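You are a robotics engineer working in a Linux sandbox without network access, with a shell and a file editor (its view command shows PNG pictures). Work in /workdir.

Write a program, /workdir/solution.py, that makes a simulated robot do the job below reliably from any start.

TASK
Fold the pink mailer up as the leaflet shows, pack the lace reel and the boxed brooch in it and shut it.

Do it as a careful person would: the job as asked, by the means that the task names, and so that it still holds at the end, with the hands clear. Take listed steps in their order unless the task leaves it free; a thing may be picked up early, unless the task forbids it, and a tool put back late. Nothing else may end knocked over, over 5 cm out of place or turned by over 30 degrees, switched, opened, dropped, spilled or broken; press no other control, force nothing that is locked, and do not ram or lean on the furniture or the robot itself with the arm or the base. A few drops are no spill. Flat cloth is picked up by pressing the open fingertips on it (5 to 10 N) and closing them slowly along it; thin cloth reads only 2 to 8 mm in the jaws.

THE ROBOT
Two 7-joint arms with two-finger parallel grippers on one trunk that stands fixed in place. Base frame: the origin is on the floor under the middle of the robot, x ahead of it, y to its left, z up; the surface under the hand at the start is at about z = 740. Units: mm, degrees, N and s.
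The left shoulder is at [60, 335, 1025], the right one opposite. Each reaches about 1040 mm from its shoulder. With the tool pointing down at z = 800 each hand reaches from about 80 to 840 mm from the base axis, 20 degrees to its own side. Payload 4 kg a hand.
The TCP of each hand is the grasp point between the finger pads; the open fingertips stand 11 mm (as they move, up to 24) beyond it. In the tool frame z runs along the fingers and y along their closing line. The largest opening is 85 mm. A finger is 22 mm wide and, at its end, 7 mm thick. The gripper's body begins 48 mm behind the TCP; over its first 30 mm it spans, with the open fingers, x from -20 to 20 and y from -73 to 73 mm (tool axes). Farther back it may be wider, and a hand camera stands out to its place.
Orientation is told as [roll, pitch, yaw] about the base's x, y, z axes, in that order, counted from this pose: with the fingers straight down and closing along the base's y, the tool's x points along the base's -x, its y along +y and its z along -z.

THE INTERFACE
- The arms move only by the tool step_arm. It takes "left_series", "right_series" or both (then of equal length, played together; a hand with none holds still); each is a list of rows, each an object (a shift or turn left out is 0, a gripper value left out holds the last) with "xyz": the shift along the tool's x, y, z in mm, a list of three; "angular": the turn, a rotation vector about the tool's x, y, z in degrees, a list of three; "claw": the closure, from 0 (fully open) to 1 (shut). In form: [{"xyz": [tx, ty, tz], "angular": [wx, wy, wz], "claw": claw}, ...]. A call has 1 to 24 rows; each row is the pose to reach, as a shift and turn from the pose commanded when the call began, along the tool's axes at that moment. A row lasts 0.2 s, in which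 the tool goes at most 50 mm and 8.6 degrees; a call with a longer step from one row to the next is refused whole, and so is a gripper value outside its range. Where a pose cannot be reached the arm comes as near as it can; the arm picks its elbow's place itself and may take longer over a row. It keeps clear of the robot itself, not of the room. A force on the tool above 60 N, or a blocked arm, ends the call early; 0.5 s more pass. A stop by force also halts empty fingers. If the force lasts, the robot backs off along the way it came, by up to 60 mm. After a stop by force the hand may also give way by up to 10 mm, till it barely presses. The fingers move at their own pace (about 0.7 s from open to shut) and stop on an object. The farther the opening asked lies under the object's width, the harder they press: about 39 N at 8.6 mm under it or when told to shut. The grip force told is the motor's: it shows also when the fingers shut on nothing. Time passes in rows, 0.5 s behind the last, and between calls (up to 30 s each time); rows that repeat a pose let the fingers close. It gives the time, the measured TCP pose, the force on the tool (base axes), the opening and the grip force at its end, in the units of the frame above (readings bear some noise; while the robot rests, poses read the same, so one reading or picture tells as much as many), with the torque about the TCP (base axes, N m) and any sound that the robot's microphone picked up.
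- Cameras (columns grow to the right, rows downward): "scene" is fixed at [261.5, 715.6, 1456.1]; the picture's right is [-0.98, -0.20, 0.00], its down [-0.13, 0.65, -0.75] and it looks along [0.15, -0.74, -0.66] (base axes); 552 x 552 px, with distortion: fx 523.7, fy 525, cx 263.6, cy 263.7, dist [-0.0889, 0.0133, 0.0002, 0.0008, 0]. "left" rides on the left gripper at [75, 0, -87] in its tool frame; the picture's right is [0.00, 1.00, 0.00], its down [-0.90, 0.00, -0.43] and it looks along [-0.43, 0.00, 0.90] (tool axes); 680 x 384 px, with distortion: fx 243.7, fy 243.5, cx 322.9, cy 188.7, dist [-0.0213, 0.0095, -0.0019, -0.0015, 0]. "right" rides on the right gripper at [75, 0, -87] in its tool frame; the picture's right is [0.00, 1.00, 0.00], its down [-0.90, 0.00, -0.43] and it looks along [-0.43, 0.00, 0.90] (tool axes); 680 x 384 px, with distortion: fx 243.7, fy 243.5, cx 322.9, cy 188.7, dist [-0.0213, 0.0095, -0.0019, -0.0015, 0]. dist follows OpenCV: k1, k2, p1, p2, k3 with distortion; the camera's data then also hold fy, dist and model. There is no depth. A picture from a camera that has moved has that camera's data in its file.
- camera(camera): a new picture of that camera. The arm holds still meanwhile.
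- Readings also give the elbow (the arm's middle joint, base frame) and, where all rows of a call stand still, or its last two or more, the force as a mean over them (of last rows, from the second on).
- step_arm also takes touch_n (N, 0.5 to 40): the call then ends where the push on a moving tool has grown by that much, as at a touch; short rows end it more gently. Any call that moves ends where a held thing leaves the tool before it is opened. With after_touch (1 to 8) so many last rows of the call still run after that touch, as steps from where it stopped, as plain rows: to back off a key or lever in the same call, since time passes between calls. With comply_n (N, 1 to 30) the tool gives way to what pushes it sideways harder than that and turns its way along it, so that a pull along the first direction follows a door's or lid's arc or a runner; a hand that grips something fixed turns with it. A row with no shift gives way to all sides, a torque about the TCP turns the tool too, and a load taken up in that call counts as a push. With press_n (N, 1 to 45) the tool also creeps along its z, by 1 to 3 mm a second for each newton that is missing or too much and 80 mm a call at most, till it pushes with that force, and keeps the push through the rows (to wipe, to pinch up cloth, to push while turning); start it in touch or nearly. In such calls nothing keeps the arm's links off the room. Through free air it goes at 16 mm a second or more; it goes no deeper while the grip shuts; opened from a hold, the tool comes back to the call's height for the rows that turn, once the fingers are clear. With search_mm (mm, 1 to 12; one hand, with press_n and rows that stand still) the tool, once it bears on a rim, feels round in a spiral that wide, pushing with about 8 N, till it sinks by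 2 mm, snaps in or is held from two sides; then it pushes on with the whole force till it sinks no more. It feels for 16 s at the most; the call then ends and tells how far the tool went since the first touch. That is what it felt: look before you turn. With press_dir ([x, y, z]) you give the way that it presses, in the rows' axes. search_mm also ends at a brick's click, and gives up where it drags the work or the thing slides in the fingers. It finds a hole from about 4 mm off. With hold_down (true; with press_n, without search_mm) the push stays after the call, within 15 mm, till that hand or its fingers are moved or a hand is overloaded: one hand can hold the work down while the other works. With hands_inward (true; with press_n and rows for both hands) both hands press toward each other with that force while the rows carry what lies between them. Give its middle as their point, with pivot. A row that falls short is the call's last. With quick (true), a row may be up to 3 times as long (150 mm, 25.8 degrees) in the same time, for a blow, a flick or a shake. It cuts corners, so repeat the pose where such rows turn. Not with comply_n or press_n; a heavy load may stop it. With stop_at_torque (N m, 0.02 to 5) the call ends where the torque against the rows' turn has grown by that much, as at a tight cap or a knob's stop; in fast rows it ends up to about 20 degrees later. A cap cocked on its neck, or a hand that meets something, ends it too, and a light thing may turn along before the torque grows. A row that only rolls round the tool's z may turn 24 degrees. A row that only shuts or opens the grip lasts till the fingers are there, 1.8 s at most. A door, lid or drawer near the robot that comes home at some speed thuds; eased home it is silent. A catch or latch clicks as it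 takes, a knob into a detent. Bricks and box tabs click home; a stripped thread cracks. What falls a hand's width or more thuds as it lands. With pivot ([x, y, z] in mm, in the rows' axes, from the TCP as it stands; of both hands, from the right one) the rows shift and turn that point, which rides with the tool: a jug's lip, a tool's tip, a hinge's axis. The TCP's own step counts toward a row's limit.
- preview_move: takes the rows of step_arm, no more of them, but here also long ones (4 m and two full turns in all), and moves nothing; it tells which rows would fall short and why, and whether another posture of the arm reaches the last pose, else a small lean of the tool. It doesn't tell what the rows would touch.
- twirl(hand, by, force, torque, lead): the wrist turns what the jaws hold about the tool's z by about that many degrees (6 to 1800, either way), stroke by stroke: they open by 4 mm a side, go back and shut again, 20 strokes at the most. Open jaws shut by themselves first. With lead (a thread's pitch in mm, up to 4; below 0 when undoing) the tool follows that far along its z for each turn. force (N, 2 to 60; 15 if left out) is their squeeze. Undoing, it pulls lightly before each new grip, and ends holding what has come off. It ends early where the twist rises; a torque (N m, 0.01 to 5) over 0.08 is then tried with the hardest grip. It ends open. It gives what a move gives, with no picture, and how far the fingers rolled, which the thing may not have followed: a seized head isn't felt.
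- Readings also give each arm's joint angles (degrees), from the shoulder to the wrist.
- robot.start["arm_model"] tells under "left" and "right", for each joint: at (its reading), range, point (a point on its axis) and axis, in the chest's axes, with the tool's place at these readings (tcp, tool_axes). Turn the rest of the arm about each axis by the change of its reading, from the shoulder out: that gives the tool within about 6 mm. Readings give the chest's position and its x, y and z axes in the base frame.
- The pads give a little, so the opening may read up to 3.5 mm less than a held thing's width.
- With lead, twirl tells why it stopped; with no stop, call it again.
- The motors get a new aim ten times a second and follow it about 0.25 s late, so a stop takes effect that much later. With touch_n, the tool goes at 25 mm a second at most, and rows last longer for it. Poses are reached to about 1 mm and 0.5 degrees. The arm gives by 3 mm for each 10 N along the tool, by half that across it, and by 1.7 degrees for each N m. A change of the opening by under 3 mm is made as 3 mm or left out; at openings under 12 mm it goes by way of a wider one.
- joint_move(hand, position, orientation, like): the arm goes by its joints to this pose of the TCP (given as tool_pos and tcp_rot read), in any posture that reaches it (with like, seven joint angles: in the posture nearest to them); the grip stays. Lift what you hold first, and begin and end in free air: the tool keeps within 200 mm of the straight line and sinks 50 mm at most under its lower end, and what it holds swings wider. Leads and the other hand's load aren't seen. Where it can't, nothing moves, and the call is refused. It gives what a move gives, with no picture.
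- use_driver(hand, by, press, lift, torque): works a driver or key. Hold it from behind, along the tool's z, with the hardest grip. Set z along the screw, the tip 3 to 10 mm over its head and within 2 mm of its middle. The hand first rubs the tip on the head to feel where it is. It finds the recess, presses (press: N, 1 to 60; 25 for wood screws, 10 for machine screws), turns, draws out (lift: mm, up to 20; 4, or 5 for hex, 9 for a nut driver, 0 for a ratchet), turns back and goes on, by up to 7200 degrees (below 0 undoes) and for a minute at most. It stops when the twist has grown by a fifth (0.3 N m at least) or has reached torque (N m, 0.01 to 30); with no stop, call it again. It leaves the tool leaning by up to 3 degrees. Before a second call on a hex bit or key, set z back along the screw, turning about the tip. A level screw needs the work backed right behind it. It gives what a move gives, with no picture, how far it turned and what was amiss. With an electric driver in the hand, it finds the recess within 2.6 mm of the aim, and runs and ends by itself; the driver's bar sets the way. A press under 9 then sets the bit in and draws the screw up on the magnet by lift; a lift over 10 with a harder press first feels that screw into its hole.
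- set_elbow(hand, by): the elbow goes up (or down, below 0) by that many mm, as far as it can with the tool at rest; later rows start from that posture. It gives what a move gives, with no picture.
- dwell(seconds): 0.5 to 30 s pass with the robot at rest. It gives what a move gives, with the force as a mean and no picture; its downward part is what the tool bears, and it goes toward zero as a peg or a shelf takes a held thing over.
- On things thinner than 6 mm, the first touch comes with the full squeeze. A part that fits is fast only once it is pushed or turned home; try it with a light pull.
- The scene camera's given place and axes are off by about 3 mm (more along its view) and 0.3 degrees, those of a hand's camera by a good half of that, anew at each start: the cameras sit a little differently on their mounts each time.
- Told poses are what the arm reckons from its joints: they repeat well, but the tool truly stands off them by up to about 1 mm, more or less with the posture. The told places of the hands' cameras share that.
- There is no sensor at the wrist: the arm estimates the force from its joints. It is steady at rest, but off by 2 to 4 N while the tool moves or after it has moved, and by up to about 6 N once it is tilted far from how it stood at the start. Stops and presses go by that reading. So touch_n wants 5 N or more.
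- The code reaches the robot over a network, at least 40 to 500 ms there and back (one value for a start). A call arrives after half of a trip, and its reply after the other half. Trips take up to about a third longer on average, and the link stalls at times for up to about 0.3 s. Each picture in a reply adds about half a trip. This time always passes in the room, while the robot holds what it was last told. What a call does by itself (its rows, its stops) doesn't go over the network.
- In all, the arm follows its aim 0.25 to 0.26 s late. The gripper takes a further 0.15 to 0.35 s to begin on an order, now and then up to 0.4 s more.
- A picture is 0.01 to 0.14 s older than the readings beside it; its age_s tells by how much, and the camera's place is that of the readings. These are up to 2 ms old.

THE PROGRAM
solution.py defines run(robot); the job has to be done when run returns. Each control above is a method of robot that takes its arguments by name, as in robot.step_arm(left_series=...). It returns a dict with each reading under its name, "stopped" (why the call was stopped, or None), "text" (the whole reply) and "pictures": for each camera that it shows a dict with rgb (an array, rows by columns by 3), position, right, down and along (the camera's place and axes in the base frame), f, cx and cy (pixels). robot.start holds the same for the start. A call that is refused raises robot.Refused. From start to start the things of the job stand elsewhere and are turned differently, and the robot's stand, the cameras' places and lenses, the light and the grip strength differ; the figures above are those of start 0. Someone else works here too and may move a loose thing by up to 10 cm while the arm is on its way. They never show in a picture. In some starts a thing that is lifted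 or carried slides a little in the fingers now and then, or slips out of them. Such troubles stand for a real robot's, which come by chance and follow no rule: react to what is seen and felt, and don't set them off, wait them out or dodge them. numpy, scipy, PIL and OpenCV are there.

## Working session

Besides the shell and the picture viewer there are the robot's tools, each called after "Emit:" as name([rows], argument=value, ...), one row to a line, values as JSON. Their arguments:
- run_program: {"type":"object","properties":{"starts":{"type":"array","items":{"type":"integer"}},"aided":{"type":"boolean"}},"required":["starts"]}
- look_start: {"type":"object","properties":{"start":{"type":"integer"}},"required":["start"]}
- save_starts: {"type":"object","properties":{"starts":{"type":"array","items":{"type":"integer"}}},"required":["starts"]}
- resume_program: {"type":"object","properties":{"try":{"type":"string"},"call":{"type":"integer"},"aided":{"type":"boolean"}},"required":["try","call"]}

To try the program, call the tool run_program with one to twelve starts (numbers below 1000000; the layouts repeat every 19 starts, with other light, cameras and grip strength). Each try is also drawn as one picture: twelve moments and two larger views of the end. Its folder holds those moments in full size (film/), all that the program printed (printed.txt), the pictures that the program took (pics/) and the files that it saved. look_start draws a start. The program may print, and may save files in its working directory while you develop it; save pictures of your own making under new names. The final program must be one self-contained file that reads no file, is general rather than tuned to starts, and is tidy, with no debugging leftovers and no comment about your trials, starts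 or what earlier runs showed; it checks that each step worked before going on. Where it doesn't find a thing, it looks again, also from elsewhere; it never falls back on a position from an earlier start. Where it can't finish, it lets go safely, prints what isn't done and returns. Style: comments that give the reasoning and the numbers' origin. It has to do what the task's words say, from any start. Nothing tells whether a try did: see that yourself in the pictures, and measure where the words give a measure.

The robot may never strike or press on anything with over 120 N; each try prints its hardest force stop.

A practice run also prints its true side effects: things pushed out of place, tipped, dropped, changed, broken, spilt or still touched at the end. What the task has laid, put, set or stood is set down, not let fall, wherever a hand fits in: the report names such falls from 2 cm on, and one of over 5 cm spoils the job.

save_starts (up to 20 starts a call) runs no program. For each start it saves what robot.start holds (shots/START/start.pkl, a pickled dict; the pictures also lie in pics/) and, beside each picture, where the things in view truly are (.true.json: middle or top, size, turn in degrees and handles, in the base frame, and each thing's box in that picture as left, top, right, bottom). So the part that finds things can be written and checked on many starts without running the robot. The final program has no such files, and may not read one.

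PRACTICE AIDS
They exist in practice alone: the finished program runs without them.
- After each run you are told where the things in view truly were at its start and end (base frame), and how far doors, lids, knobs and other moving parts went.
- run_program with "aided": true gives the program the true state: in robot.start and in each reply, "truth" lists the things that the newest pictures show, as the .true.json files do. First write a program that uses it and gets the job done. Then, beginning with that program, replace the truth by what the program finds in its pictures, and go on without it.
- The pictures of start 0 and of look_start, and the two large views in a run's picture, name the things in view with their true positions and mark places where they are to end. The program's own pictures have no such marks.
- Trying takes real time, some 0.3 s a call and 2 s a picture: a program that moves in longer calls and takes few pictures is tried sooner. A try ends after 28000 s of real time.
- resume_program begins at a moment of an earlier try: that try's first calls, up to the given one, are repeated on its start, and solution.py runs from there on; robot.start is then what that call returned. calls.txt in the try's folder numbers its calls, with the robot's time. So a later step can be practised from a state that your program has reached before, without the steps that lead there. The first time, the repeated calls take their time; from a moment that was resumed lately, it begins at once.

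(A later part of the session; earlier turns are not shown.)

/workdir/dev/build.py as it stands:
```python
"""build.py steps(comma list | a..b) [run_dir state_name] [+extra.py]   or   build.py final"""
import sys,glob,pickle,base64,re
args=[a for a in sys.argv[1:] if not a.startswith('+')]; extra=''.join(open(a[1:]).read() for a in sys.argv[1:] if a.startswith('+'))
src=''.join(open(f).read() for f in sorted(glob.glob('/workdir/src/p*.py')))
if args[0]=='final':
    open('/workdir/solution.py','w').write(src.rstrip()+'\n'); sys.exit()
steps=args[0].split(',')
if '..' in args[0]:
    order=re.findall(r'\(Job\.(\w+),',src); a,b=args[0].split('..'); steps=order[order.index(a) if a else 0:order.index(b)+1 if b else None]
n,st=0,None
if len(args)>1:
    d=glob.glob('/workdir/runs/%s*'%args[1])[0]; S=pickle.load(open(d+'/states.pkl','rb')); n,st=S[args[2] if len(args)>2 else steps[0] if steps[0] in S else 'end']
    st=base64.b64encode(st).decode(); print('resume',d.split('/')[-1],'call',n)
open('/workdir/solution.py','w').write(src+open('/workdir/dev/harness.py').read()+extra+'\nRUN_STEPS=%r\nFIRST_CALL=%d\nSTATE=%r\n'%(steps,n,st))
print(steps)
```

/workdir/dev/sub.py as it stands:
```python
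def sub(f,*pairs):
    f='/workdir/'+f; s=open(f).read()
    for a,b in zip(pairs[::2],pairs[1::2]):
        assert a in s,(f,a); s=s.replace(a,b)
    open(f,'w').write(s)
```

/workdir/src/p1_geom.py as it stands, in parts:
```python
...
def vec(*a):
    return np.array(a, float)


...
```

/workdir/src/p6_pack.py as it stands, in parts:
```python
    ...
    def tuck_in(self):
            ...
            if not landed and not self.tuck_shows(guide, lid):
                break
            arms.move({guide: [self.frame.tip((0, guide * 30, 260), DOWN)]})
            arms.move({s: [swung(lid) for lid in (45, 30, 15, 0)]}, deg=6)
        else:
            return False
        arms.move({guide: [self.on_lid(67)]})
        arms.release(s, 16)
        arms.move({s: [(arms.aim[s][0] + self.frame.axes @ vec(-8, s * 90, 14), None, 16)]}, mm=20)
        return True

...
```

View /workdir/runs/071_start38/film.png

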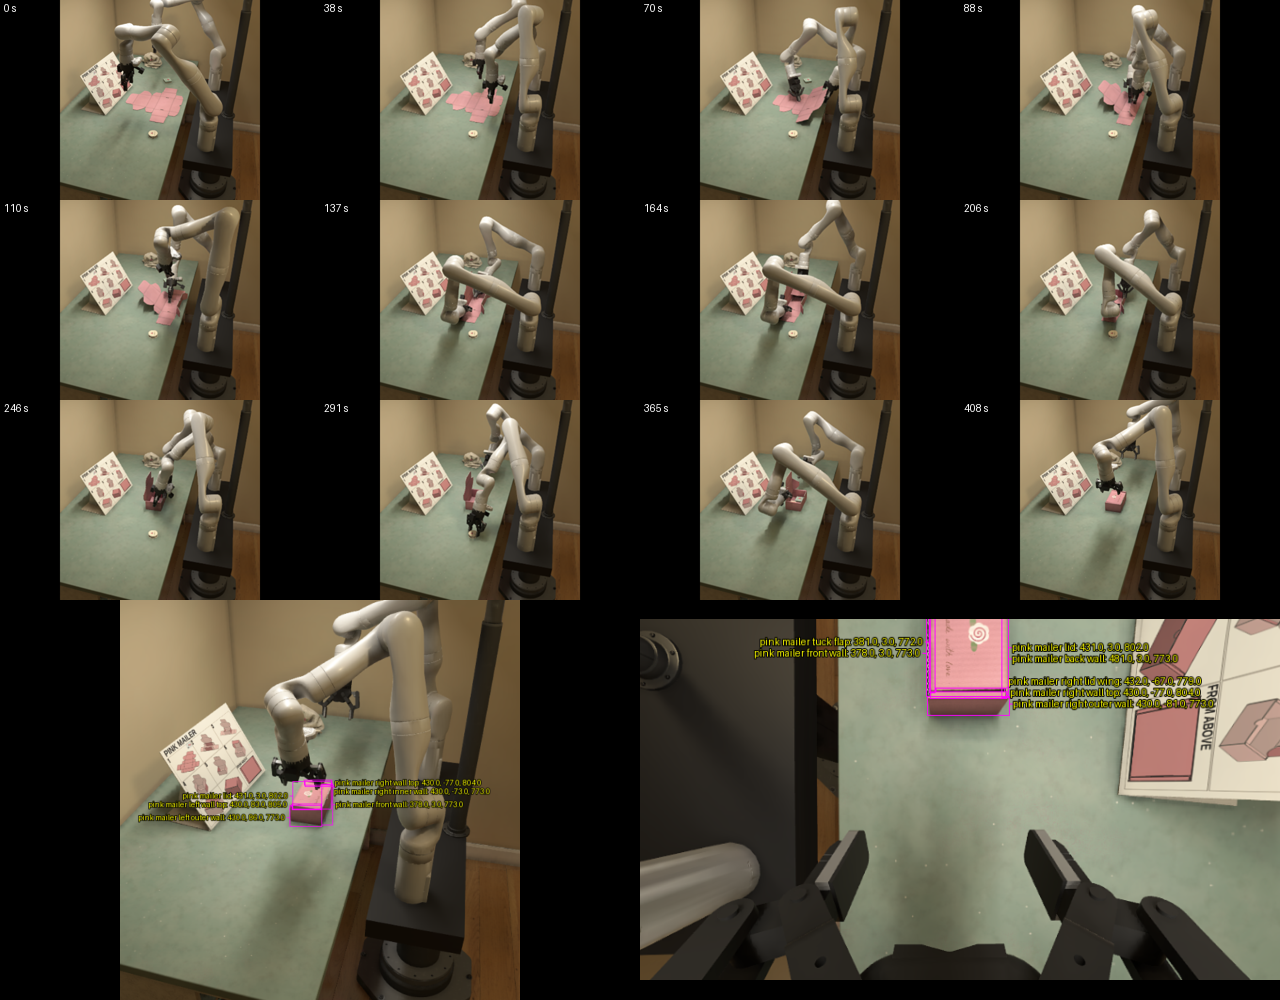

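```bash
cd /workdir; cp solution.py good_071.py; ls runs/071_start38 runs/071_start38/film; cut -c1-200 runs/071_start38/calls.txt | sed -n '1,8p;108,150p'
```

```text
runs/071_start38:
calls.txt
film
film.png
pics
printed.txt
solution.py

runs/071_start38/film:
00_0s.png
01_38s.png
02_70s.png
03_88s.png
04_110s.png
05_137s.png
06_164s.png
07_206s.png
08_246s.png
09_291s.png
10_365s.png
11_408s.png
1 1.4 s step_arm
2 12.9 s joint_move
3 14.1 s step_arm
4 29.2 s joint_move
5 30.4 s step_arm
6 30.8 s camera
7 31.3 s camera
8 37.9 s step_arm
108 269.4 s step_arm
109 270.8 s step_arm
110 273.3 s step_arm
111 274.3 s step_arm
112 275.7 s step_arm
113 279.7 s step_arm
114 280.0 s camera
115 280.6 s camera
116 284.0 s step_arm
117 284.3 s camera
118 285.8 s step_arm
119 286.1 s camera
120 288.4 s step_arm
121 288.7 s camera
122 291.3 s step_arm
123 291.6 s camera
124 296.4 s step_arm
125 298.5 s step_arm
126 299.9 s step_arm
127 302.3 s step_arm
128 302.6 s camera
129 306.5 s step_arm
130 308.9 s step_arm
131 309.2 s camera
132 310.9 s step_arm
133 311.2 s camera
134 313.4 s step_arm
135 313.7 s camera
136 316.3 s step_arm
137 316.6 s camera
138 320.9 s step_arm
139 322.3 s step_arm
140 323.8 s step_arm
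141 326.0 s step_arm
142 326.3 s camera
143 330.2 s step_arm
144 331.2 s step_arm
145 333.3 s joint_move
146 333.7 s camera
147 334.2 s camera
148 336.8 s step_arm
149 339.2 s step_arm
150 340.6 s step_arm
```

```bash
cd /workdir && for d in runs/06[1-9]* runs/070*; do g=$(grep -A4 "== hold_back_wall" $d/log.txt | grep -o "G[0-9]*" | head -1); echo $(basename $d) $g $(grep "ALL DONE" $d/log.txt | grep -oE "[lr]lw=[0-9]+"); done | grep lw | tr '\n' ';'; echo; sed -n '/== pack_brooch/,$p' runs/070_start16/log.txt | cut -c1-170
```

```text
061_start3 G18 llw=103 rlw=96;061_start4 G16 llw=103 rlw=91;062_start19 G26 llw=103 rlw=94;062_start28 G26 llw=103 rlw=96;062_start33 G24 llw=103 rlw=94;063_start35 llw=0 rlw=0;065_start17 G21 llw=103 rlw=94;065_start20 G24 llw=103 rlw=98;065_start24 G16 llw=103 rlw=96;065_start31 G17 llw=103 rlw=94;066_start6 G33 llw=103 rlw=96;066_start8 G29 llw=103 rlw=95;068_start21 G29 llw=0 rlw=0;069_start13 G36 llw=103 rlw=94;069_start2 G30 llw=103 rlw=95;070_start10 G30 llw=103 rlw=93;070_start15 G36 llw=103 rlw=96;070_start16 G22 llw=103 rlw=96;070_start7 G26 llw=103 rlw=94;
== pack_brooch done; call 135; frame [433.1  29.7  -0.1] err [ 1.1  1.7 -0.1]
    lace reel true [20. 28. 12.] 135.0 0 seen [19.9 28.   0. ] 0.0
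    boxed brooch true [ -7. -31.  12.] 90.0 0 seen [ -7.9 -32.    0. ] -1.0
136 t312 hold_lid:1272 l F-1,0,0 e0 g0 r F-2,4,-1 e1 g0    
137 t314 take_posture:616 l F-1,-1,0 e1 g0 J[  0  44  39 123 111 -81 -10] r F-3,2,-1 e1 g0    
   sight [ 1.2  1.8 -0. ] +- [0.2 0.3 0.2] n232 l 2(1)
140 t318 hold_lid:1280 r F-5,4,1 e1 g36 [432 29 0 t0]   
141 t321 hold_lid:1281 r F-5,4,1 e1 g3 [433 29 0 t0]   
142 t322 hold_lid:1285 r F-5,3,14 e2 g3 z118.2 G21 [433 29 0 t1] l=2  
== hold_lid done; call 142; frame [433.2  29.8  -0. ] err [ 0.2  0.8 -0. ]
143 t323 hold_wing:1295 l F-1,0,1 e1 g0    
144 t326 swing_flap:1025 l F-1,2,0 e1 g0 [432 28 1 t1] llw=137 rlw=2  
145 t329 swing_flap:1029 l F-1,-2,0 e1 g0  llw=70  
146 t331 hold_wing:1297 l F-1,0,1 e1 g50  llw=121  
147 t334 hold_wing:1298 l F-2,-2,0 e1 g6 [433 30 0 t1] llw=172  
148 t336 hold_wing:1303 l F-4,0,16 e1 g6 z129.6 G26 [433 30 0 t2]   
== hold_wing done; call 148; frame [433.2  29.8  -0. ] err [ 0.2 -0.2 -0. ]
149 t337 fold_wing:1310 r F-4,4,0 e5 g30    
150 t338 fold_wing:1311 r F-4,3,1 e0 g30 [434 30 0 t2]   
151 t342 swing_flap:1025 r F-6,2,-1 e1 g0 [430 32 -3 t3] rlw=170  
152 t344 swing_flap:1028 l F0,0,14 e5 g6 r F-5,3,-1 e1 g0    
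153 t347 swing_flap:1029 r F-4,4,1 e1 g0 [430 32 -2 t2] rlw=96  
154 t348 fold_wing:1314 r F-3,3,-1 e1 g0    
   creases rlw 96(96)
== fold_wing done; call 155; frame [433.2  29.8  -0. ] err [ 3.2 -2.2  2. ]
156 t352 tuck_in:1347 r F-1,2,-1 e1 g0    
157 t356 tuck_in:1350 r F2,0,4 e3 g0 [431 32 -2 t2] l=4 tf=89  
158 t359 swing:1344 l F2,-1,6 e2 g6 r F-2,2,3 e1 g0 [436 31 -2 t0] l=49 tf=111  
159 t361 swing:1344 l F2,-1,8 e3 g6 r F-3,0,0 e1 g0 [438 32 -1 t0] bw=91 l=62 tf=107  
160 t362 swing:1344 l F2,1,7 e3 g6 r F-1,-1,0 e1 g0 [437 32 -1 t0] l=65 tf=106  
161 t363 tuck_in:1357 r F-2,0,-1 e1 g0 [437 31 -1 t0]   
   tuck_shows False
163 t365 tuck_in:1364 r F1,1,2 e2 g0 [436 31 -1 t0]   
164 t366 tuck_in:1365 l F-2,0,5 e3 g15  llw=155  
165 t368 tuck_in:1366 l F0,0,1 e3 g16 [433 43 -1 t0] llw=103  
== tuck_in done; call 165; frame [433.2  29.8  -0. ] err [  0.2 -13.2   1. ]
166 t371 shut_lid:1375 r F0,0,3 e1 g0 [432 43 -2 t0] l=88 tf=92  
167 t373 shut_lid:1376 r F-2,-2,10 e5 g0 z86.6 G16  l=92 tf=88  
168 t376 shut_lid:1377 l F0,0,1 e2 g16 r F-1,-2,10 e0 g0    
169 t378 shut_lid:1378 r F1,0,0 e5 g0    
170 t382 shut_lid:1379 l F0,0,1 e3 g0 r F-3,3,0 e1 g0    
171 t386 shut_lid:1380 l F0,0,1 e3 g0 r F-3,3,0 e2 g0    
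   sight [-0.3  1.7  0.4] +- [0.3 0.3 0.2] n198 l 90(92)
== shut_lid done; call 173; frame [431.7  44.7  -1.6] err [-0.3  1.7  0.4]
    lace reel true [20.  28.7 12. ] 133.0 0 seen [21.  13.6  0. ] 0.0
    boxed brooch true [ -6.9 -32.3  12. ] 89.0 0 seen [ -5.3 -47.2   0. ] -1.0
174 t389 clear_hands:1385 l F0,0,0 e3 g85 r F-1,2,-2 e1 g85    
== clear_hands done; call 174; frame [431.7  44.7  -1.6] err [-0.3  1.7  0.4]
ALL DONE bw=91 fw=89 l=92 lbe=90 lfe=89 liw=85 llw=103 low=90 lwt=94 rbe=90 rfe=89 riw=85 rlw=96 row=90 rwt=95 tf=88
```

```bash
cd /workdir && cp -r src src_071 && python - <<'E'
exec(open('dev/sub.py').read())
sub('src/p6_pack.py','''vec(-8, s * 90, 14), None, 16)]}, mm=20)''','''vec(-12, s * 140, 22), None, 16)] * 3}, mm=148, quick=True)''')
E
python dev/build.py tuck_in,shut_lid 070_start16
```

```text
resume 070_start16 call 155
['tuck_in', 'shut_lid']
```

Emit:
resume_program(try="070_start16", call=155, aided=true)

```text
start 16: the program ran to its end; ended at 388 s after 18 calls; force stops 0; side effects: none; picture: runs/072_start16/film.png
truly, at the start (base frame, mm): pink mailer middle [348.0, 75.0, 741.0], turned -99.0 degrees; lace reel middle [335.0, 386.0, 749.0], turned -137.0 degrees; pink mailer inside top [352.0, 74.0, 743.0], turned -99.0 degrees; boxed brooch middle [368.0, -290.0, 749.0], turned 22.0 degrees; pink mailer right lid wing middle [496.0, -44.0, 741.0], turned to 0.0 degrees (shut 90.0, open 0.0); pink mailer right back ear middle [413.0, -39.0, 741.0], turned to 0.0 degrees (shut 90.0, open 0.0); pink mailer tuck flap middle [587.0, 39.0, 741.0], turned to -0.0 degrees (shut 90.0, open 0.0); pink mailer lid middle [511.0, 50.0, 741.0], turned to -0.0 degrees (shut 90.0, open 0.0); mailer leaflet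 middle [775.0, -19.0, 873.0], turned -96.0 degrees; pink mailer back wall middle [430.0, 63.0, 741.0], turned to -0.0 degrees (shut 90.0, open 0.0); pink mailer left inner wall middle [375.0, 257.0, 741.0], turned to -0.0 degrees (shut 90.0, open 0.0); pink mailer left lid wing middle [525.0, 144.0, 741.0], turned to 0.0 degrees (shut 90.0, open 0.0); pink mailer left back ear middle [444.0, 164.0, 741.0], turned to 0.0 degrees (shut 90.0, open 0.0); pink mailer right wall top middle [326.0, -73.0, 741.0], turned to -0.0 degrees (shut 90.0, open 0.0); pink mailer right outer wall middle [331.0, -39.0, 741.0], turned to -0.0 degrees (shut 90.0, open 0.0); pink mailer right inner wall middle [321.0, -107.0, 741.0], turned to -0.0 degrees (shut 90.0, open 0.0)
truly, at the end (base frame, mm): pink mailer left wall top middle [434.0, 124.0, 804.0], turned to 94.6 degrees (shut 90.0, open 0.0); pink mailer left outer wall middle [434.0, 127.0, 773.0], turned to 89.6 degrees (shut 90.0, open 0.0); pink mailer left inner wall middle [434.0, 120.0, 773.0], turned to 84.8 degrees (shut 90.0, open 0.0); pink mailer left lid wing middle [435.0, 110.0, 780.0], turned to 103.3 degrees (shut 90.0, open 0.0); pink mailer right wall top middle [431.0, -37.0, 804.0], turned to 94.8 degrees (shut 90.0, open 0.0); pink mailer right outer wall middle [431.0, -40.0, 773.0], turned to 89.6 degrees (shut 90.0, open 0.0); pink mailer right inner wall middle [431.0, -33.0, 773.0], turned to 84.6 degrees (shut 90.0, open 0.0); pink mailer right lid wing middle [433.0, -26.0, 779.0], turned to 95.5 degrees (shut 90.0, open 0.0); pink mailer lid middle [433.0, 43.0, 802.0], turned to 91.5 degrees (shut 90.0, open 0.0); pink mailer tuck flap middle [384.0, 44.0, 772.0], turned to 88.1 degrees (shut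 90.0, open 0.0); pink mailer front wall middle [381.0, 44.0, 773.0], turned to 89.2 degrees (shut 90.0, open 0.0); pink mailer back wall middle [483.0, 42.0, 773.0], turned to 91.1 degrees (shut 90.0, open 0.0); mailer leaflet middle [775.0, -19.0, 873.0], turned -96.0 degrees
truly, parts that move: pink mailer right lid wing turns from 90 (shut) to 0 (open) degrees: 0 at the start, 0 to 170.7 on the way, 95.5 at the end; pink mailer right back ear turns from 90 (shut) to 0 (open) degrees: 0 at the start, -0.7 to 161.3 on the way, 89.5 at the end; pink mailer tuck flap turns from 90 (shut) to 0 (open) degrees: -0 at the start, -0 to 110.8 on the way, 88.1 at the end; pink mailer lid turns from 90 (shut) to 0 (open) degrees: -0 at the start, -0 to 91.5 on the way, 91.5 at the end; pink mailer back wall turns from 90 (shut) to 0 (open) degrees: -0 at the start, -0 to 91.2 on the way, 91.1 at the end; pink mailer left inner wall turns from 90 (shut) to 0 (open) degrees: -0 at the start, -0 to 110.4 on the way, 84.8 at the end; pink mailer left lid wing turns from 90 (shut) to 0 (open) degrees: 0 at the start, 0 to 172 on the way, 103.3 at the end; pink mailer left back ear turns from 90 (shut) to 0 (open) degrees: 0 at the start, 0 to 163.1 on the way, 89.5 at the end
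```

```bash
cd /workdir && cp src_071/*.py src/ && python dev/build.py final && cmp solution.py good_071.py && echo same; nproc
```

```text
same
2
```

Emit:
run_program(starts=[39,40,41,42,47,49,52,55])

```text
start 39: the program ran to its end; ended at 369 s after 176 calls; force stops 0; side effects: none; picture: runs/073_start39/film.png
truly, at the start (base frame, mm): pink mailer middle [472.0, 30.0, 741.0], turned -93.0 degrees; lace reel middle [445.0, 295.0, 749.0], turned -7.0 degrees; pink mailer inside top [476.0, 30.0, 743.0], turned -93.0 degrees; boxed brooch middle [456.0, -354.0, 749.0], turned 83.0 degrees; pink mailer left wall top middle [480.0, 180.0, 741.0], turned to -0.0 degrees (shut 90.0, open 0.0); pink mailer left inner wall middle [481.0, 214.0, 741.0], turned to -0.0 degrees (shut 90.0, open 0.0); pink mailer left outer wall middle [478.0, 145.0, 741.0], turned to -0.0 degrees (shut 90.0, open 0.0); pink mailer left back ear middle [559.0, 128.0, 741.0], turned to 0.0 degrees (shut 90.0, open 0.0); pink mailer left front ear middle [396.0, 137.0, 741.0], turned to -0.0 degrees (shut 90.0, open 0.0); pink mailer right inner wall middle [462.0, -153.0, 741.0], turned to -0.0 degrees (shut 90.0, open 0.0); pink mailer right wall top middle [464.0, -119.0, 741.0], turned to -0.0 degrees (shut 90.0, open 0.0); pink mailer left lid wing middle [641.0, 116.0, 741.0], turned to 0.0 degrees (shut 90.0, open 0.0); pink mailer back wall middle [555.0, 26.0, 741.0], turned to -0.0 degrees (shut 90.0, open 0.0); pink mailer right outer wall middle [466.0, -85.0, 741.0], turned to -0.0 degrees (shut 90.0, open 0.0); pink mailer right back ear middle [548.0, -76.0, 741.0], turned to 0.0 degrees (shut 90.0, open 0.0); pink mailer front wall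 middle [389.0, 35.0, 741.0], turned to 0.0 degrees (shut 90.0, open 0.0)
truly, at the end (base frame, mm): pink mailer middle [434.0, -25.0, 741.0], turned -90.0 degrees; pink mailer left wall top middle [434.0, 55.0, 804.0], turned to 94.5 degrees (shut 90.0, open 0.0); pink mailer right wall top middle [434.0, -105.0, 804.0], turned to 94.2 degrees (shut 90.0, open 0.0); pink mailer left outer wall middle [434.0, 59.0, 773.0], turned to 89.6 degrees (shut 90.0, open 0.0); pink mailer right outer wall middle [434.0, -108.0, 773.0], turned to 89.6 degrees (shut 90.0, open 0.0); pink mailer left inner wall middle [434.0, 52.0, 773.0], turned to 84.8 degrees (shut 90.0, open 0.0); pink mailer left lid wing middle [436.0, 42.0, 780.0], turned to 103.3 degrees (shut 90.0, open 0.0); pink mailer right lid wing middle [436.0, -95.0, 779.0], turned to 94.5 degrees (shut 90.0, open 0.0); pink mailer right inner wall middle [434.0, -101.0, 773.0], turned to 85.1 degrees (shut 90.0, open 0.0); pink mailer lid middle [434.0, -25.0, 802.0], turned to 91.5 degrees (shut 90.0, open 0.0); pink mailer front wall middle [382.0, -25.0, 773.0], turned to 89.2 degrees (shut 90.0, open 0.0); pink mailer tuck flap middle [385.0, -25.0, 772.0], turned to 88.1 degrees (shut 90.0, open 0.0); pink mailer back wall middle [485.0, -25.0, 773.0], turned to 91.2 degrees (shut 90.0, open 0.0)
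truly, parts that move: pink mailer left wall top turns from 90 (shut) to 0 (open) degrees: -0 at the start, -0 to 99.1 on the way, 94.5 at the end; pink mailer left inner wall turns from 90 (shut) to 0 (open) degrees: -0 at the start, -0 to 110.1 on the way, 84.8 at the end; pink mailer left outer wall turns from 90 (shut) to 0 (open) degrees: -0 at the start, -0 to 90.4 on the way, 89.6 at the end; pink mailer left back ear turns from 90 (shut) to 0 (open) degrees: 0 at the start, -0.5 to 159.6 on the way, 89.5 at the end; pink mailer left front ear turns from 90 (shut) to 0 (open) degrees: -0 at the start, -39.3 to 168.6 on the way, 89.4 at the end; pink mailer right inner wall turns from 90 (shut) to 0 (open) degrees: -0 at the start, -0 to 110.4 on the way, 85.1 at the end; pink mailer right wall top turns from 90 (shut) to 0 (open) degrees: -0 at the start, -0 to 99.3 on the way, 94.2 at the end; pink mailer left lid wing turns from 90 (shut) to 0 (open) degrees: 0 at the start, 0 to 172 on the way, 103.3 at the end
The mailer is folded, packed and shut.

start 40: the program ran to its end; ended at 474 s after 193 calls; force stops 0; side effects: none; picture: runs/073_start40/film.png
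truly, at the start (base frame, mm): pink mailer middle [392.0, 73.0, 741.0], turned -138.0 degrees; lace reel middle [313.0, 259.0, 749.0], turned 170.0 degrees; pink mailer inside top [395.0, 70.0, 743.0], turned -138.0 degrees; boxed brooch middle [352.0, -366.0, 749.0], turned -66.0 degrees; pink mailer tuck flap middle [556.0, -106.0, 741.0], turned to -0.0 degrees (shut 90.0, open 0.0); pink mailer lid middle [503.0, -49.0, 741.0], turned to -0.0 degrees (shut 90.0, open 0.0); pink mailer right lid wing middle [433.0, -113.0, 741.0], turned to 0.0 degrees (shut 90.0, open 0.0); mailer leaflet middle [737.0, -5.0, 873.0], turned -94.0 degrees; pink mailer left lid wing middle [573.0, 16.0, 741.0], turned to 0.0 degrees (shut 90.0, open 0.0); pink mailer back wall middle [449.0, 11.0, 741.0], turned to -0.0 degrees (shut 90.0, open 0.0); pink mailer right back ear middle [372.0, -57.0, 741.0], turned to 0.0 degrees (shut 90.0, open 0.0); pink mailer left inner wall middle [528.0, 197.0, 741.0], turned to -0.0 degrees (shut 90.0, open 0.0); pink mailer left front ear middle [413.0, 202.0, 741.0], turned to -0.0 degrees (shut 90.0, open 0.0); pink mailer left wall top middle [503.0, 174.0, 741.0], turned to -0.0 degrees (shut 90.0, open 0.0); pink mailer left back ear middle [523.0, 82.0, 741.0], turned to 0.0 degrees (shut 90.0, open 0.0); pink mailer left outer wall middle [477.0, 150.0, 741.0], turned to -0.0 degrees (shut 90.0, open 0.0)
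truly, at the end (base frame, mm): pink mailer right wall top middle [432.0, -128.0, 804.0], turned to 94.1 degrees (shut 90.0, open 0.0); pink mailer left wall top middle [436.0, 32.0, 804.0], turned to 94.8 degrees (shut 90.0, open 0.0); pink mailer right outer wall middle [432.0, -131.0, 773.0], turned to 89.6 degrees (shut 90.0, open 0.0); pink mailer left outer wall middle [436.0, 36.0, 773.0], turned to 89.6 degrees (shut 90.0, open 0.0); pink mailer right lid wing middle [434.0, -118.0, 779.0], turned to 94.8 degrees (shut 90.0, open 0.0); pink mailer right inner wall middle [433.0, -124.0, 773.0], turned to 85.2 degrees (shut 90.0, open 0.0); pink mailer left lid wing middle [437.0, 19.0, 780.0], turned to 103.3 degrees (shut 90.0, open 0.0); pink mailer lid middle [435.0, -48.0, 802.0], turned to 91.5 degrees (shut 90.0, open 0.0); pink mailer front wall middle [382.0, -47.0, 773.0], turned to 89.2 degrees (shut 90.0, open 0.0); pink mailer tuck flap middle [385.0, -47.0, 772.0], turned to 88.1 degrees (shut 90.0, open 0.0); pink mailer back wall middle [485.0, -49.0, 773.0], turned to 91.1 degrees (shut 90.0, open 0.0); mailer leaflet middle [737.0, -5.0, 873.0], turned -94.0 degrees
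truly, parts that move: pink mailer tuck flap turns from 90 (shut) to 0 (open) degrees: -0 at the start, -0 to 111.8 on the way, 88.1 at the end; pink mailer lid turns from 90 (shut) to 0 (open) degrees: -0 at the start, -0 to 91.5 on the way, 91.5 at the end; pink mailer right lid wing turns from 90 (shut) to 0 (open) degrees: 0 at the start, -0.5 to 168.1 on the way, 94.8 at the end; pink mailer left lid wing turns from 90 (shut) to 0 (open) degrees: 0 at the start, 0 to 172 on the way, 103.3 at the end; pink mailer back wall turns from 90 (shut) to 0 (open) degrees: -0 at the start, -0 to 91.2 on the way, 91.1 at the end; pink mailer right back ear turns from 90 (shut) to 0 (open) degrees: 0 at the start, 0 to 162.8 on the way, 89.5 at the end; pink mailer left inner wall turns from 90 (shut) to 0 (open) degrees: -0 at the start, -0 to 109.5 on the way, 84.5 at the end; pink mailer left front ear turns from 90 (shut) to 0 (open) degrees: -0 at the start, -39.8 to 163.7 on the way, 89.4 at the end
The mailer is folded, packed and shut.

start 41: the program ran to its end; ended at 377 s after 176 calls; force stops 0; side effects: none; picture: runs/073_start41/film.png
truly, at the start (base frame, mm): pink mailer middle [433.0, 31.0, 741.0], turned -94.0 degrees; lace reel middle [435.0, 324.0, 749.0], turned 53.0 degrees; pink mailer inside top [437.0, 30.0, 743.0], turned -94.0 degrees; boxed brooch middle [514.0, -252.0, 749.0], turned -164.0 degrees; pink mailer left inner wall middle [446.0, 214.0, 741.0], turned to -0.0 degrees (shut 90.0, open 0.0); pink mailer left wall top middle [444.0, 180.0, 741.0], turned to -0.0 degrees (shut 90.0, open 0.0); pink mailer left back ear middle [522.0, 127.0, 741.0], turned to 0.0 degrees (shut 90.0, open 0.0); pink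 mailer left outer wall middle [441.0, 145.0, 741.0], turned to -0.0 degrees (shut 90.0, open 0.0); pink mailer left lid wing middle [604.0, 113.0, 741.0], turned to 0.0 degrees (shut 90.0, open 0.0); pink mailer left front ear middle [359.0, 139.0, 741.0], turned to -0.0 degrees (shut 90.0, open 0.0); pink mailer back wall middle [516.0, 25.0, 741.0], turned to -0.0 degrees (shut 90.0, open 0.0); pink mailer right wall top middle [422.0, -119.0, 741.0], turned to -0.0 degrees (shut 90.0, open 0.0); pink mailer right inner wall middle [419.0, -153.0, 741.0], turned to -0.0 degrees (shut 90.0, open 0.0); pink mailer right outer wall middle [424.0, -84.0, 741.0], turned to -0.0 degrees (shut 90.0, open 0.0); pink mailer lid middle [597.0, 19.0, 741.0], turned to -0.0 degrees (shut 90.0, open 0.0); pink mailer right back ear middle [507.0, -78.0, 741.0], turned to 0.0 degrees (shut 90.0, open 0.0)
truly, at the end (base frame, mm): pink mailer right wall top middle [451.0, -38.0, 804.0], turned to 94.5 degrees (shut 90.0, open 0.0); pink mailer left wall top middle [448.0, 123.0, 804.0], turned to 93.1 degrees (shut 90.0, open 0.0); pink mailer right outer wall middle [451.0, -41.0, 773.0], turned to 89.6 degrees (shut 90.0, open 0.0); pink mailer left outer wall middle [448.0, 126.0, 773.0], turned to 89.6 degrees (shut 90.0, open 0.0); pink mailer right lid wing middle [452.0, -27.0, 779.0], turned to 96.0 degrees (shut 90.0, open 0.0); pink mailer right inner wall middle [451.0, -34.0, 773.0], turned to 84.8 degrees (shut 90.0, open 0.0); pink mailer left inner wall middle [448.0, 119.0, 773.0], turned to 86.3 degrees (shut 90.0, open 0.0); pink mailer left lid wing middle [450.0, 109.0, 780.0], turned to 103.3 degrees (shut 90.0, open 0.0); pink mailer lid middle [450.0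, 43.0, 802.0], turned to 91.5 degrees (shut 90.0, open 0.0); pink mailer front wall middle [397.0, 42.0, 773.0], turned to 89.2 degrees (shut 90.0, open 0.0); pink mailer tuck flap middle [400.0, 42.0, 772.0], turned to 88.1 degrees (shut 90.0, open 0.0); pink mailer back wall middle [500.0, 44.0, 773.0], turned to 91.1 degrees (shut 90.0, open 0.0)
truly, parts that move: pink mailer left inner wall turns from 90 (shut) to 0 (open) degrees: -0 at the start, -0 to 110 on the way, 86.3 at the end; pink mailer left wall top turns from 90 (shut) to 0 (open) degrees: -0 at the start, -0 to 98.7 on the way, 93.1 at the end; pink mailer left back ear turns from 90 (shut) to 0 (open) degrees: 0 at the start, 0 to 164.4 on the way, 89.5 at the end; pink mailer left outer wall turns from 90 (shut) to 0 (open) degrees: -0 at the start, -0 to 90.4 on the way, 89.6 at the end; pink mailer left lid wing turns from 90 (shut) to 0 (open) degrees: 0 at the start, 0 to 172 on the way, 103.3 at the end; pink mailer left front ear turns from 90 (shut) to 0 (open) degrees: -0 at the start, -39 to 158.8 on the way, 89.4 at the end; pink mailer back wall turns from 90 (shut) to 0 (open) degrees: -0 at the start, -0 to 91.2 on the way, 91.1 at the end; pink mailer right wall top turns from 90 (shut) to 0 (open) degrees: -0 at the start, -0 to 99.2 on the way, 94.5 at the end
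The mailer is folded, packed and shut.

start 42: the program ran to its end; ended at 433 s after 181 calls; force stops 0; side effects: none; picture: runs/073_start42/film.png
truly, at the start (base frame, mm): pink mailer middle [507.0, -117.0, 741.0], turned -54.0 degrees; lace reel middle [497.0, 167.0, 749.0], turned -171.0 degrees; pink mailer inside top [510.0, -114.0, 743.0], turned -54.0 degrees; boxed brooch middle [546.0, -477.0, 749.0], turned 76.0 degrees; pink mailer left lid wing middle [584.0, 57.0, 741.0], turned to 0.0 degrees (shut 90.0, open 0.0); pink mailer left back ear middle [513.0, 14.0, 741.0], turned to 0.0 degrees (shut 90.0, open 0.0); pink mailer left wall top middle [419.0, 5.0, 741.0], turned to -0.0 degrees (shut 90.0, open 0.0); pink mailer lid middle [640.0, -20.0, 741.0], turned to -0.0 degrees (shut 90.0, open 0.0); pink mailer left outer wall middle [440.0, -24.0, 741.0], turned to -0.0 degrees (shut 90.0, open 0.0); pink mailer right front ear middle [501.0, -248.0, 741.0], turned to -0.0 degrees (shut 90.0, open 0.0); pink mailer back wall middle [575.0, -68.0, 741.0], turned to -0.0 degrees (shut 90.0, open 0.0); pink mailer left inner wall middle [399.0, 32.0, 741.0], turned to -0.0 degrees (shut 90.0, open 0.0); pink mailer tuck flap middle [703.0, 25.0, 741.0], turned to -0.0 degrees (shut 90.0, open 0.0); pink mailer right inner wall middle [615.0, -265.0, 741.0], turned to -0.0 degrees (shut 90.0, open 0.0); pink mailer right wall top middle [595.0, -238.0, 741.0], turned to -0.0 degrees (shut 90.0, open 0.0); pink mailer right outer wall middle [575.0, -210.0, 741.0], turned to -0.0 degrees (shut 90.0, open 0.0)
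truly, at the end (base frame, mm): pink mailer left lid wing middle [503.0, -60.0, 814.0], turned to -25.2 degrees (shut 90.0, open 0.0); pink mailer left wall top middle [502.0, -73.0, 804.0], turned to 95.2 degrees (shut 90.0, open 0.0); pink mailer right wall top middle [505.0, -233.0, 804.0], turned to 94.2 degrees (shut 90.0, open 0.0); pink mailer left outer wall middle [502.0, -69.0, 773.0], turned to 89.5 degrees (shut 90.0, open 0.0); pink mailer right outer wall middle [505.0, -236.0, 773.0], turned to 89.6 degrees (shut 90.0, open 0.0); pink mailer right lid wing middle [505.0, -222.0, 782.0], turned to 97.5 degrees (shut 90.0, open 0.0); pink mailer right inner wall middle [505.0, -229.0, 773.0], turned to 85.1 degrees (shut 90.0, open 0.0); pink mailer lid middle [504.0, -153.0, 805.0], turned to 88.8 degrees (shut 90.0, open 0.0); pink mailer tuck flap middle [455.0, -154.0, 777.0], turned to 90.8 degrees (shut 90.0, open 0.0); pink mailer front wall middle [452.0, -154.0, 773.0], turned to 89.2 degrees (shut 90.0, open 0.0); pink mailer back wall middle [554.0, -152.0, 773.0], turned to 91.1 degrees (shut 90.0, open 0.0)
truly, parts that move: pink mailer left lid wing turns from 90 (shut) to 0 (open) degrees: 0 at the start, -25.2 to 21.1 on the way, -25.2 at the end; pink mailer left back ear turns from 90 (shut) to 0 (open) degrees: 0 at the start, -2.1 to 163.1 on the way, 89.4 at the end; pink mailer left wall top turns from 90 (shut) to 0 (open) degrees: -0 at the start, -0.2 to 99.2 on the way, 95.2 at the end; pink mailer lid turns from 90 (shut) to 0 (open) degrees: -0 at the start, -0 to 88.8 on the way, 88.8 at the end; pink mailer left outer wall turns from 90 (shut) to 0 (open) degrees: -0 at the start, -0 to 90.4 on the way, 89.5 at the end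; pink mailer right front ear turns from 90 (shut) to 0 (open) degrees: -0 at the start, -38.3 to 162 on the way, 89.4 at the end; pink mailer back wall turns from 90 (shut) to 0 (open) degrees: -0 at the start, -0 to 91.2 on the way, 91.1 at the end; pink mailer left inner wall turns from 90 (shut) to 0 (open) degrees: -0 at the start, -0 to 104.1 on the way, 84.1 at the end
The mailer is folded, packed and shut.

start 47: the program ran to its end; ended at 360 s after 177 calls; force stops 0; side effects: none; picture: runs/073_start47/film.png
truly, at the start (base frame, mm): pink mailer middle [370.0, -171.0, 741.0], turned -86.0 degrees; lace reel middle [332.0, 230.0, 749.0], turned -20.0 degrees; pink mailer inside top [374.0, -171.0, 743.0], turned -86.0 degrees; boxed brooch middle [375.0, -455.0, 749.0], turned -81.0 degrees; pink mailer left wall top middle [360.0, -22.0, 741.0], turned to -0.0 degrees (shut 90.0, open 0.0); pink mailer left outer wall middle [362.0, -57.0, 741.0], turned to -0.0 degrees (shut 90.0, open 0.0); pink mailer left inner wall middle [357.0, 12.0, 741.0], turned to -0.0 degrees (shut 90.0, open 0.0); pink mailer left back ear middle [444.0, -63.0, 741.0], turned to 0.0 degrees (shut 90.0, open 0.0); pink mailer left front ear middle [282.0, -75.0, 741.0], turned to -0.0 degrees (shut 90.0, open 0.0); pink mailer left lid wing middle [527.0, -65.0, 741.0], turned to 0.0 degrees (shut 90.0, open 0.0); pink mailer back wall middle [453.0, -165.0, 741.0], turned to -0.0 degrees (shut 90.0, open 0.0); pink mailer front wall middle [288.0, -177.0, 741.0], turned to 0.0 degrees (shut 90.0, open 0.0); pink mailer lid middle [534.0, -160.0, 741.0], turned to -0.0 degrees (shut 90.0, open 0.0); pink mailer right inner wall middle [383.0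, -355.0, 741.0], turned to -0.0 degrees (shut 90.0, open 0.0); pink mailer right wall top middle [381.0, -321.0, 741.0], turned to -0.0 degrees (shut 90.0, open 0.0); pink mailer right back ear middle [459.0, -268.0, 741.0], turned to 0.0 degrees (shut 90.0, open 0.0)
truly, at the end (base frame, mm): pink mailer left wall top middle [427.0, -6.0, 804.0], turned to 94.5 degrees (shut 90.0, open 0.0); pink mailer right wall top middle [422.0, -166.0, 804.0], turned to 94.4 degrees (shut 90.0, open 0.0); pink mailer left outer wall middle [427.0, -2.0, 773.0], turned to 89.6 degrees (shut 90.0, open 0.0); pink mailer right outer wall middle [422.0, -169.0, 773.0], turned to 89.6 degrees (shut 90.0, open 0.0); pink mailer right lid wing middle [424.0, -156.0, 779.0], turned to 93.5 degrees (shut 90.0, open 0.0); pink mailer left lid wing middle [428.0, -19.0, 780.0], turned to 103.3 degrees (shut 90.0, open 0.0); pink mailer right inner wall middle [422.0, -162.0, 773.0], turned to 85.0 degrees (shut 90.0, open 0.0); pink mailer lid middle [425.0, -86.0, 802.0], turned to 91.5 degrees (shut 90.0, open 0.0); pink mailer front wall middle [373.0, -84.0, 773.0], turned to 89.2 degrees (shut 90.0, open 0.0); pink mailer tuck flap middle [376.0, -84.0, 772.0], turned to 88.1 degrees (shut 90.0, open 0.0); pink mailer back wall middle [475.0, -87.0, 773.0], turned to 91.2 degrees (shut 90.0, open 0.0)
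truly, parts that move: pink mailer left wall top turns from 90 (shut) to 0 (open) degrees: -0 at the start, -0.2 to 98.7 on the way, 94.5 at the end; pink mailer left outer wall turns from 90 (shut) to 0 (open) degrees: -0 at the start, -0 to 90.1 on the way, 89.6 at the end; pink mailer left inner wall turns from 90 (shut) to 0 (open) degrees: -0 at the start, -0 to 111 on the way, 84.8 at the end; pink mailer left back ear turns from 90 (shut) to 0 (open) degrees: 0 at the start, -0.3 to 162.1 on the way, 89.5 at the end; pink mailer left front ear turns from 90 (shut) to 0 (open) degrees: -0 at the start, -39.3 to 161.7 on the way, 89.4 at the end; pink mailer left lid wing turns from 90 (shut) to 0 (open) degrees: 0 at the start, 0 to 172 on the way, 103.3 at the end; pink mailer back wall turns from 90 (shut) to 0 (open) degrees: -0 at the start, -0 to 91.2 on the way, 91.2 at the end; pink mailer front wall turns from 90 (shut) to 0 (open) degrees: 0 at the start, 0 to 143.6 on the way, 89.2 at the end
The mailer is folded, packed and shut.

start 49: the program ran to its end; ended at 353 s after 177 calls; force stops 0; side effects: none; picture: runs/073_start49/film.png
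truly, at the start (base frame, mm): pink mailer middle [477.0, 93.0, 741.0], turned -88.0 degrees; lace reel middle [453.0, 445.0, 749.0], turned -85.0 degrees; pink mailer inside top [481.0, 93.0, 743.0], turned -88.0 degrees; boxed brooch middle [527.0, -248.0, 749.0], turned -107.0 degrees; pink mailer left inner wall middle [471.0, 277.0, 741.0], turned to -0.0 degrees (shut 90.0, open 0.0); pink mailer left wall top middle [472.0, 243.0, 741.0], turned to -0.0 degrees (shut 90.0, open 0.0); pink mailer left back ear middle [555.0, 198.0, 741.0], turned to 0.0 degrees (shut 90.0, open 0.0); pink mailer left outer wall middle [473.0, 208.0, 741.0], turned to -0.0 degrees (shut 90.0, open 0.0); pink mailer left lid wing middle [638.0, 193.0, 741.0], turned to 0.0 degrees (shut 90.0, open 0.0); pink mailer right inner wall middle [482.0, -90.0, 741.0], turned to -0.0 degrees (shut 90.0, open 0.0); pink mailer right wall top middle [481.0, -57.0, 741.0], turned to -0.0 degrees (shut 90.0, open 0.0); pink mailer right outer wall middle [480.0, -22.0, 741.0], turned to -0.0 degrees (shut 90.0, open 0.0); pink mailer right front ear middle [398.0, -12.0, 741.0], turned to -0.0 degrees (shut 90.0, open 0.0); pink mailer left front ear middle [392.0, 193.0, 741.0], turned to -0.0 degrees (shut 90.0, open 0.0); pink mailer right back ear middle [561.0, -7.0, 741.0], turned to 0.0 degrees (shut 90.0, open 0.0); pink mailer back wall middle [560.0, 96.0, 741.0], turned to -0.0 degrees (shut 90.0, open 0.0)
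truly, at the end (base frame, mm): pink mailer right wall top middle [451.0, 8.0, 804.0], turned to 94.4 degrees (shut 90.0, open 0.0); pink mailer left wall top middle [449.0, 169.0, 804.0], turned to 94.6 degrees (shut 90.0, open 0.0); pink mailer right outer wall middle [451.0, 5.0, 773.0], turned to 89.6 degrees (shut 90.0, open 0.0); pink mailer left outer wall middle [449.0, 172.0, 773.0], turned to 89.6 degrees (shut 90.0, open 0.0); pink mailer right lid wing middle [453.0, 18.0, 779.0], turned to 93.4 degrees (shut 90.0, open 0.0); pink mailer right inner wall middle [451.0, 12.0, 773.0], turned to 84.9 degrees (shut 90.0, open 0.0); pink mailer left inner wall middle [449.0, 165.0, 773.0], turned to 84.8 degrees (shut 90.0, open 0.0); pink mailer left lid wing middle [451.0, 155.0, 780.0], turned to 103.3 degrees (shut 90.0, open 0.0); pink mailer lid middle [451.0, 88.0, 802.0], turned to 91.5 degrees (shut 90.0, open 0.0); pink mailer front wall middle [398.0, 88.0, 773.0], turned to 89.2 degrees (shut 90.0, open 0.0); pink mailer tuck flap middle [401.0, 88.0, 772.0], turned to 88.1 degrees (shut 90.0, open 0.0); pink mailer back wall middle [501.0, 89.0, 773.0], turned to 91.2 degrees (shut 90.0, open 0.0)
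truly, parts that move: pink mailer left inner wall turns from 90 (shut) to 0 (open) degrees: -0 at the start, -0 to 110 on the way, 84.8 at the end; pink mailer left wall top turns from 90 (shut) to 0 (open) degrees: -0 at the start, -0 to 99.2 on the way, 94.6 at the end; pink mailer left back ear turns from 90 (shut) to 0 (open) degrees: 0 at the start, 0 to 161.4 on the way, 89.5 at the end; pink mailer left outer wall turns from 90 (shut) to 0 (open) degrees: -0 at the start, -0 to 90.4 on the way, 89.6 at the end; pink mailer left lid wing turns from 90 (shut) to 0 (open) degrees: 0 at the start, 0 to 172 on the way, 103.3 at the end; pink mailer right inner wall turns from 90 (shut) to 0 (open) degrees: -0 at the start, -0 to 109.8 on the way, 84.9 at the end; pink mailer right wall top turns from 90 (shut) to 0 (open) degrees: -0 at the start, -0 to 99.4 on the way, 94.4 at the end; pink mailer right outer wall turns from 90 (shut) to 0 (open) degrees: -0 at the start, -0 to 90.4 on the way, 89.6 at the end
The mailer is folded, packed and shut.

start 52: the program ran to its end; ended at 348 s after 174 calls; force stops 0; side effects: none; picture: runs/073_start52/film.png
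truly, at the start (base frame, mm): pink mailer middle [547.0, -11.0, 741.0], turned -58.0 degrees; lace reel middle [544.0, 324.0, 749.0], turned 21.0 degrees; pink mailer inside top [550.0, -9.0, 743.0], turned -58.0 degrees; boxed brooch middle [564.0, -288.0, 749.0], turned 7.0 degrees; pink mailer left inner wall middle [451.0, 145.0, 741.0], turned to -0.0 degrees (shut 90.0, open 0.0); pink mailer left wall top middle [468.0, 116.0, 741.0], turned to -0.0 degrees (shut 90.0, open 0.0); pink mailer left back ear middle [563.0, 119.0, 741.0], turned to 0.0 degrees (shut 90.0, open 0.0); pink mailer left outer wall middle [487.0, 87.0, 741.0], turned to -0.0 degrees (shut 90.0, open 0.0); pink mailer right front ear middle [531.0, -142.0, 741.0], turned to -0.0 degrees (shut 90.0, open 0.0); pink mailer left lid wing middle [637.0, 156.0, 741.0], turned to 0.0 degrees (shut 90.0, open 0.0); pink mailer right outer wall middle [607.0, -109.0, 741.0], turned to -0.0 degrees (shut 90.0, open 0.0); pink mailer right wall top middle [625.0, -139.0, 741.0], turned to -0.0 degrees (shut 90.0, open 0.0); pink mailer front wall middle [477.0, -55.0, 741.0], turned to 0.0 degrees (shut 90.0, open 0.0); pink mailer right inner wall middle [643.0, -168.0, 741.0], turned to -0.0 degrees (shut 90.0, open 0.0); pink mailer left front ear middle [424.0, 33.0, 741.0], turned to -0.0 degrees (shut 90.0, open 0.0); pink mailer back wall middle [618.0, 32.0, 741.0], turned to -0.0 degrees (shut 90.0, open 0.0)
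truly, at the end (base frame, mm): pink mailer left wall top middle [501.0, 117.0, 804.0], turned to 94.8 degrees (shut 90.0, open 0.0); pink mailer right wall top middle [501.0, -43.0, 804.0], turned to 94.5 degrees (shut 90.0, open 0.0); pink mailer left outer wall middle [501.0, 121.0, 773.0], turned to 89.6 degrees (shut 90.0, open 0.0); pink mailer right outer wall middle [501.0, -46.0, 773.0], turned to 89.6 degrees (shut 90.0, open 0.0); pink mailer left lid wing middle [502.0, 104.0, 780.0], turned to 103.3 degrees (shut 90.0, open 0.0); pink mailer right lid wing middle [502.0, -33.0, 779.0], turned to 95.0 degrees (shut 90.0, open 0.0); pink mailer right inner wall middle [501.0, -39.0, 773.0], turned to 84.9 degrees (shut 90.0, open 0.0); pink mailer lid middle [501.0, 37.0, 802.0], turned to 91.5 degrees (shut 90.0, open 0.0); pink mailer front wall middle [449.0, 37.0, 773.0], turned to 89.2 degrees (shut 90.0, open 0.0); pink mailer tuck flap middle [452.0, 37.0, 772.0], turned to 88.1 degrees (shut 90.0, open 0.0); pink mailer back wall middle [552.0, 37.0, 773.0], turned to 91.2 degrees (shut 90.0, open 0.0)
truly, parts that move: pink mailer left inner wall turns from 90 (shut) to 0 (open) degrees: -0 at the start, -0 to 109.9 on the way, 84.5 at the end; pink mailer left wall top turns from 90 (shut) to 0 (open) degrees: -0 at the start, -0 to 99.1 on the way, 94.8 at the end; pink mailer left back ear turns from 90 (shut) to 0 (open) degrees: 0 at the start, 0 to 162.4 on the way, 89.5 at the end; pink mailer left outer wall turns from 90 (shut) to 0 (open) degrees: -0 at the start, -0 to 90.2 on the way, 89.6 at the end; pink mailer right front ear turns from 90 (shut) to 0 (open) degrees: -0 at the start, -38.9 to 165.3 on the way, 89.4 at the end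; pink mailer left lid wing turns from 90 (shut) to 0 (open) degrees: 0 at the start, 0 to 172 on the way, 103.3 at the end; pink mailer right outer wall turns from 90 (shut) to 0 (open) degrees: -0 at the start, -0 to 90.4 on the way, 89.6 at the end; pink mailer right wall top turns from 90 (shut) to 0 (open) degrees: -0 at the start, -0 to 99.4 on the way, 94.5 at the end
The mailer is folded, packed and shut.

start 55: the program ran to its end; ended at 388 s after 180 calls; force stops 0; side effects: none; picture: runs/073_start55/film.png
truly, at the start (base frame, mm): pink mailer middle [367.0, -171.0, 741.0], turned -107.0 degrees; lace reel middle [390.0, 207.0, 749.0], turned 157.0 degrees; pink mailer inside top [370.0, -172.0, 743.0], turned -107.0 degrees; boxed brooch middle [427.0, -451.0, 749.0], turned 83.0 degrees; pink mailer left wall top middle [410.0, -27.0, 741.0], turned to -0.0 degrees (shut 90.0, open 0.0); pink mailer left inner wall middle [420.0, 5.0, 741.0], turned to -0.0 degrees (shut 90.0, open 0.0); pink mailer left outer wall middle [400.0, -60.0, 741.0], turned to -0.0 degrees (shut 90.0, open 0.0); pink mailer left front ear middle [318.0, -49.0, 741.0], turned to -0.0 degrees (shut 90.0, open 0.0); pink mailer right lid wing middle [496.0, -309.0, 741.0], turned to 0.0 degrees (shut 90.0, open 0.0); pink mailer right back ear middle [415.0, -292.0, 741.0], turned to 0.0 degrees (shut 90.0, open 0.0); pink mailer right inner wall middle [313.0, -346.0, 741.0], turned to -0.0 degrees (shut 90.0, open 0.0); pink mailer left back ear middle [474.0, -96.0, 741.0], turned to 0.0 degrees (shut 90.0, open 0.0); pink mailer right wall top middle [323.0, -314.0, 741.0], turned to -0.0 degrees (shut 90.0, open 0.0); pink mailer front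 wall middle [287.0, -147.0, 741.0], turned to 0.0 degrees (shut 90.0, open 0.0); pink mailer right outer wall middle [333.0, -281.0, 741.0], turned to -0.0 degrees (shut 90.0, open 0.0); pink mailer back wall middle [446.0, -195.0, 741.0], turned to -0.0 degrees (shut 90.0, open 0.0)
truly, at the end (base frame, mm): pink mailer left wall top middle [432.0, -42.0, 804.0], turned to 93.8 degrees (shut 90.0, open 0.0); pink mailer right wall top middle [429.0, -202.0, 804.0], turned to 94.4 degrees (shut 90.0, open 0.0); pink mailer left outer wall middle [432.0, -38.0, 773.0], turned to 89.6 degrees (shut 90.0, open 0.0); pink mailer right outer wall middle [429.0, -205.0, 773.0], turned to 89.6 degrees (shut 90.0, open 0.0); pink mailer left lid wing middle [434.0, -55.0, 780.0], turned to 103.3 degrees (shut 90.0, open 0.0); pink mailer right lid wing middle [431.0, -193.0, 779.0], turned to 93.5 degrees (shut 90.0, open 0.0); pink mailer right inner wall middle [429.0, -198.0, 773.0], turned to 84.9 degrees (shut 90.0, open 0.0); pink mailer lid middle [431.0, -122.0, 802.0], turned to 91.5 degrees (shut 90.0, open 0.0); pink mailer front wall middle [379.0, -121.0, 773.0], turned to 89.2 degrees (shut 90.0, open 0.0); pink mailer tuck flap middle [382.0, -121.0, 772.0], turned to 88.1 degrees (shut 90.0, open 0.0); pink mailer back wall middle [482.0, -123.0, 773.0], turned to 91.1 degrees (shut 90.0, open 0.0); mailer leaflet middle [762.0, -151.0, 873.0], turned -84.0 degrees
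truly, parts that move: pink mailer left wall top turns from 90 (shut) to 0 (open) degrees: -0 at the start, -0 to 99.2 on the way, 93.8 at the end; pink mailer left inner wall turns from 90 (shut) to 0 (open) degrees: -0 at the start, -0 to 108.9 on the way, 85.5 at the end; pink mailer left outer wall turns from 90 (shut) to 0 (open) degrees: -0 at the start, -0 to 90.4 on the way, 89.6 at the end; pink mailer left front ear turns from 90 (shut) to 0 (open) degrees: -0 at the start, -39.2 to 168 on the way, 89.4 at the end; pink mailer right lid wing turns from 90 (shut) to 0 (open) degrees: 0 at the start, -0.4 to 167 on the way, 93.5 at the end; pink mailer right back ear turns from 90 (shut) to 0 (open) degrees: 0 at the start, 0 to 162 on the way, 89.5 at the end; pink mailer right inner wall turns from 90 (shut) to 0 (open) degrees: -0 at the start, -0 to 108.3 on the way, 84.9 at the end; pink mailer left back ear turns from 90 (shut) to 0 (open) degrees: 0 at the start, -0.3 to 158.8 on the way, 89.5 at the end
The mailer is folded, packed and shut.
```

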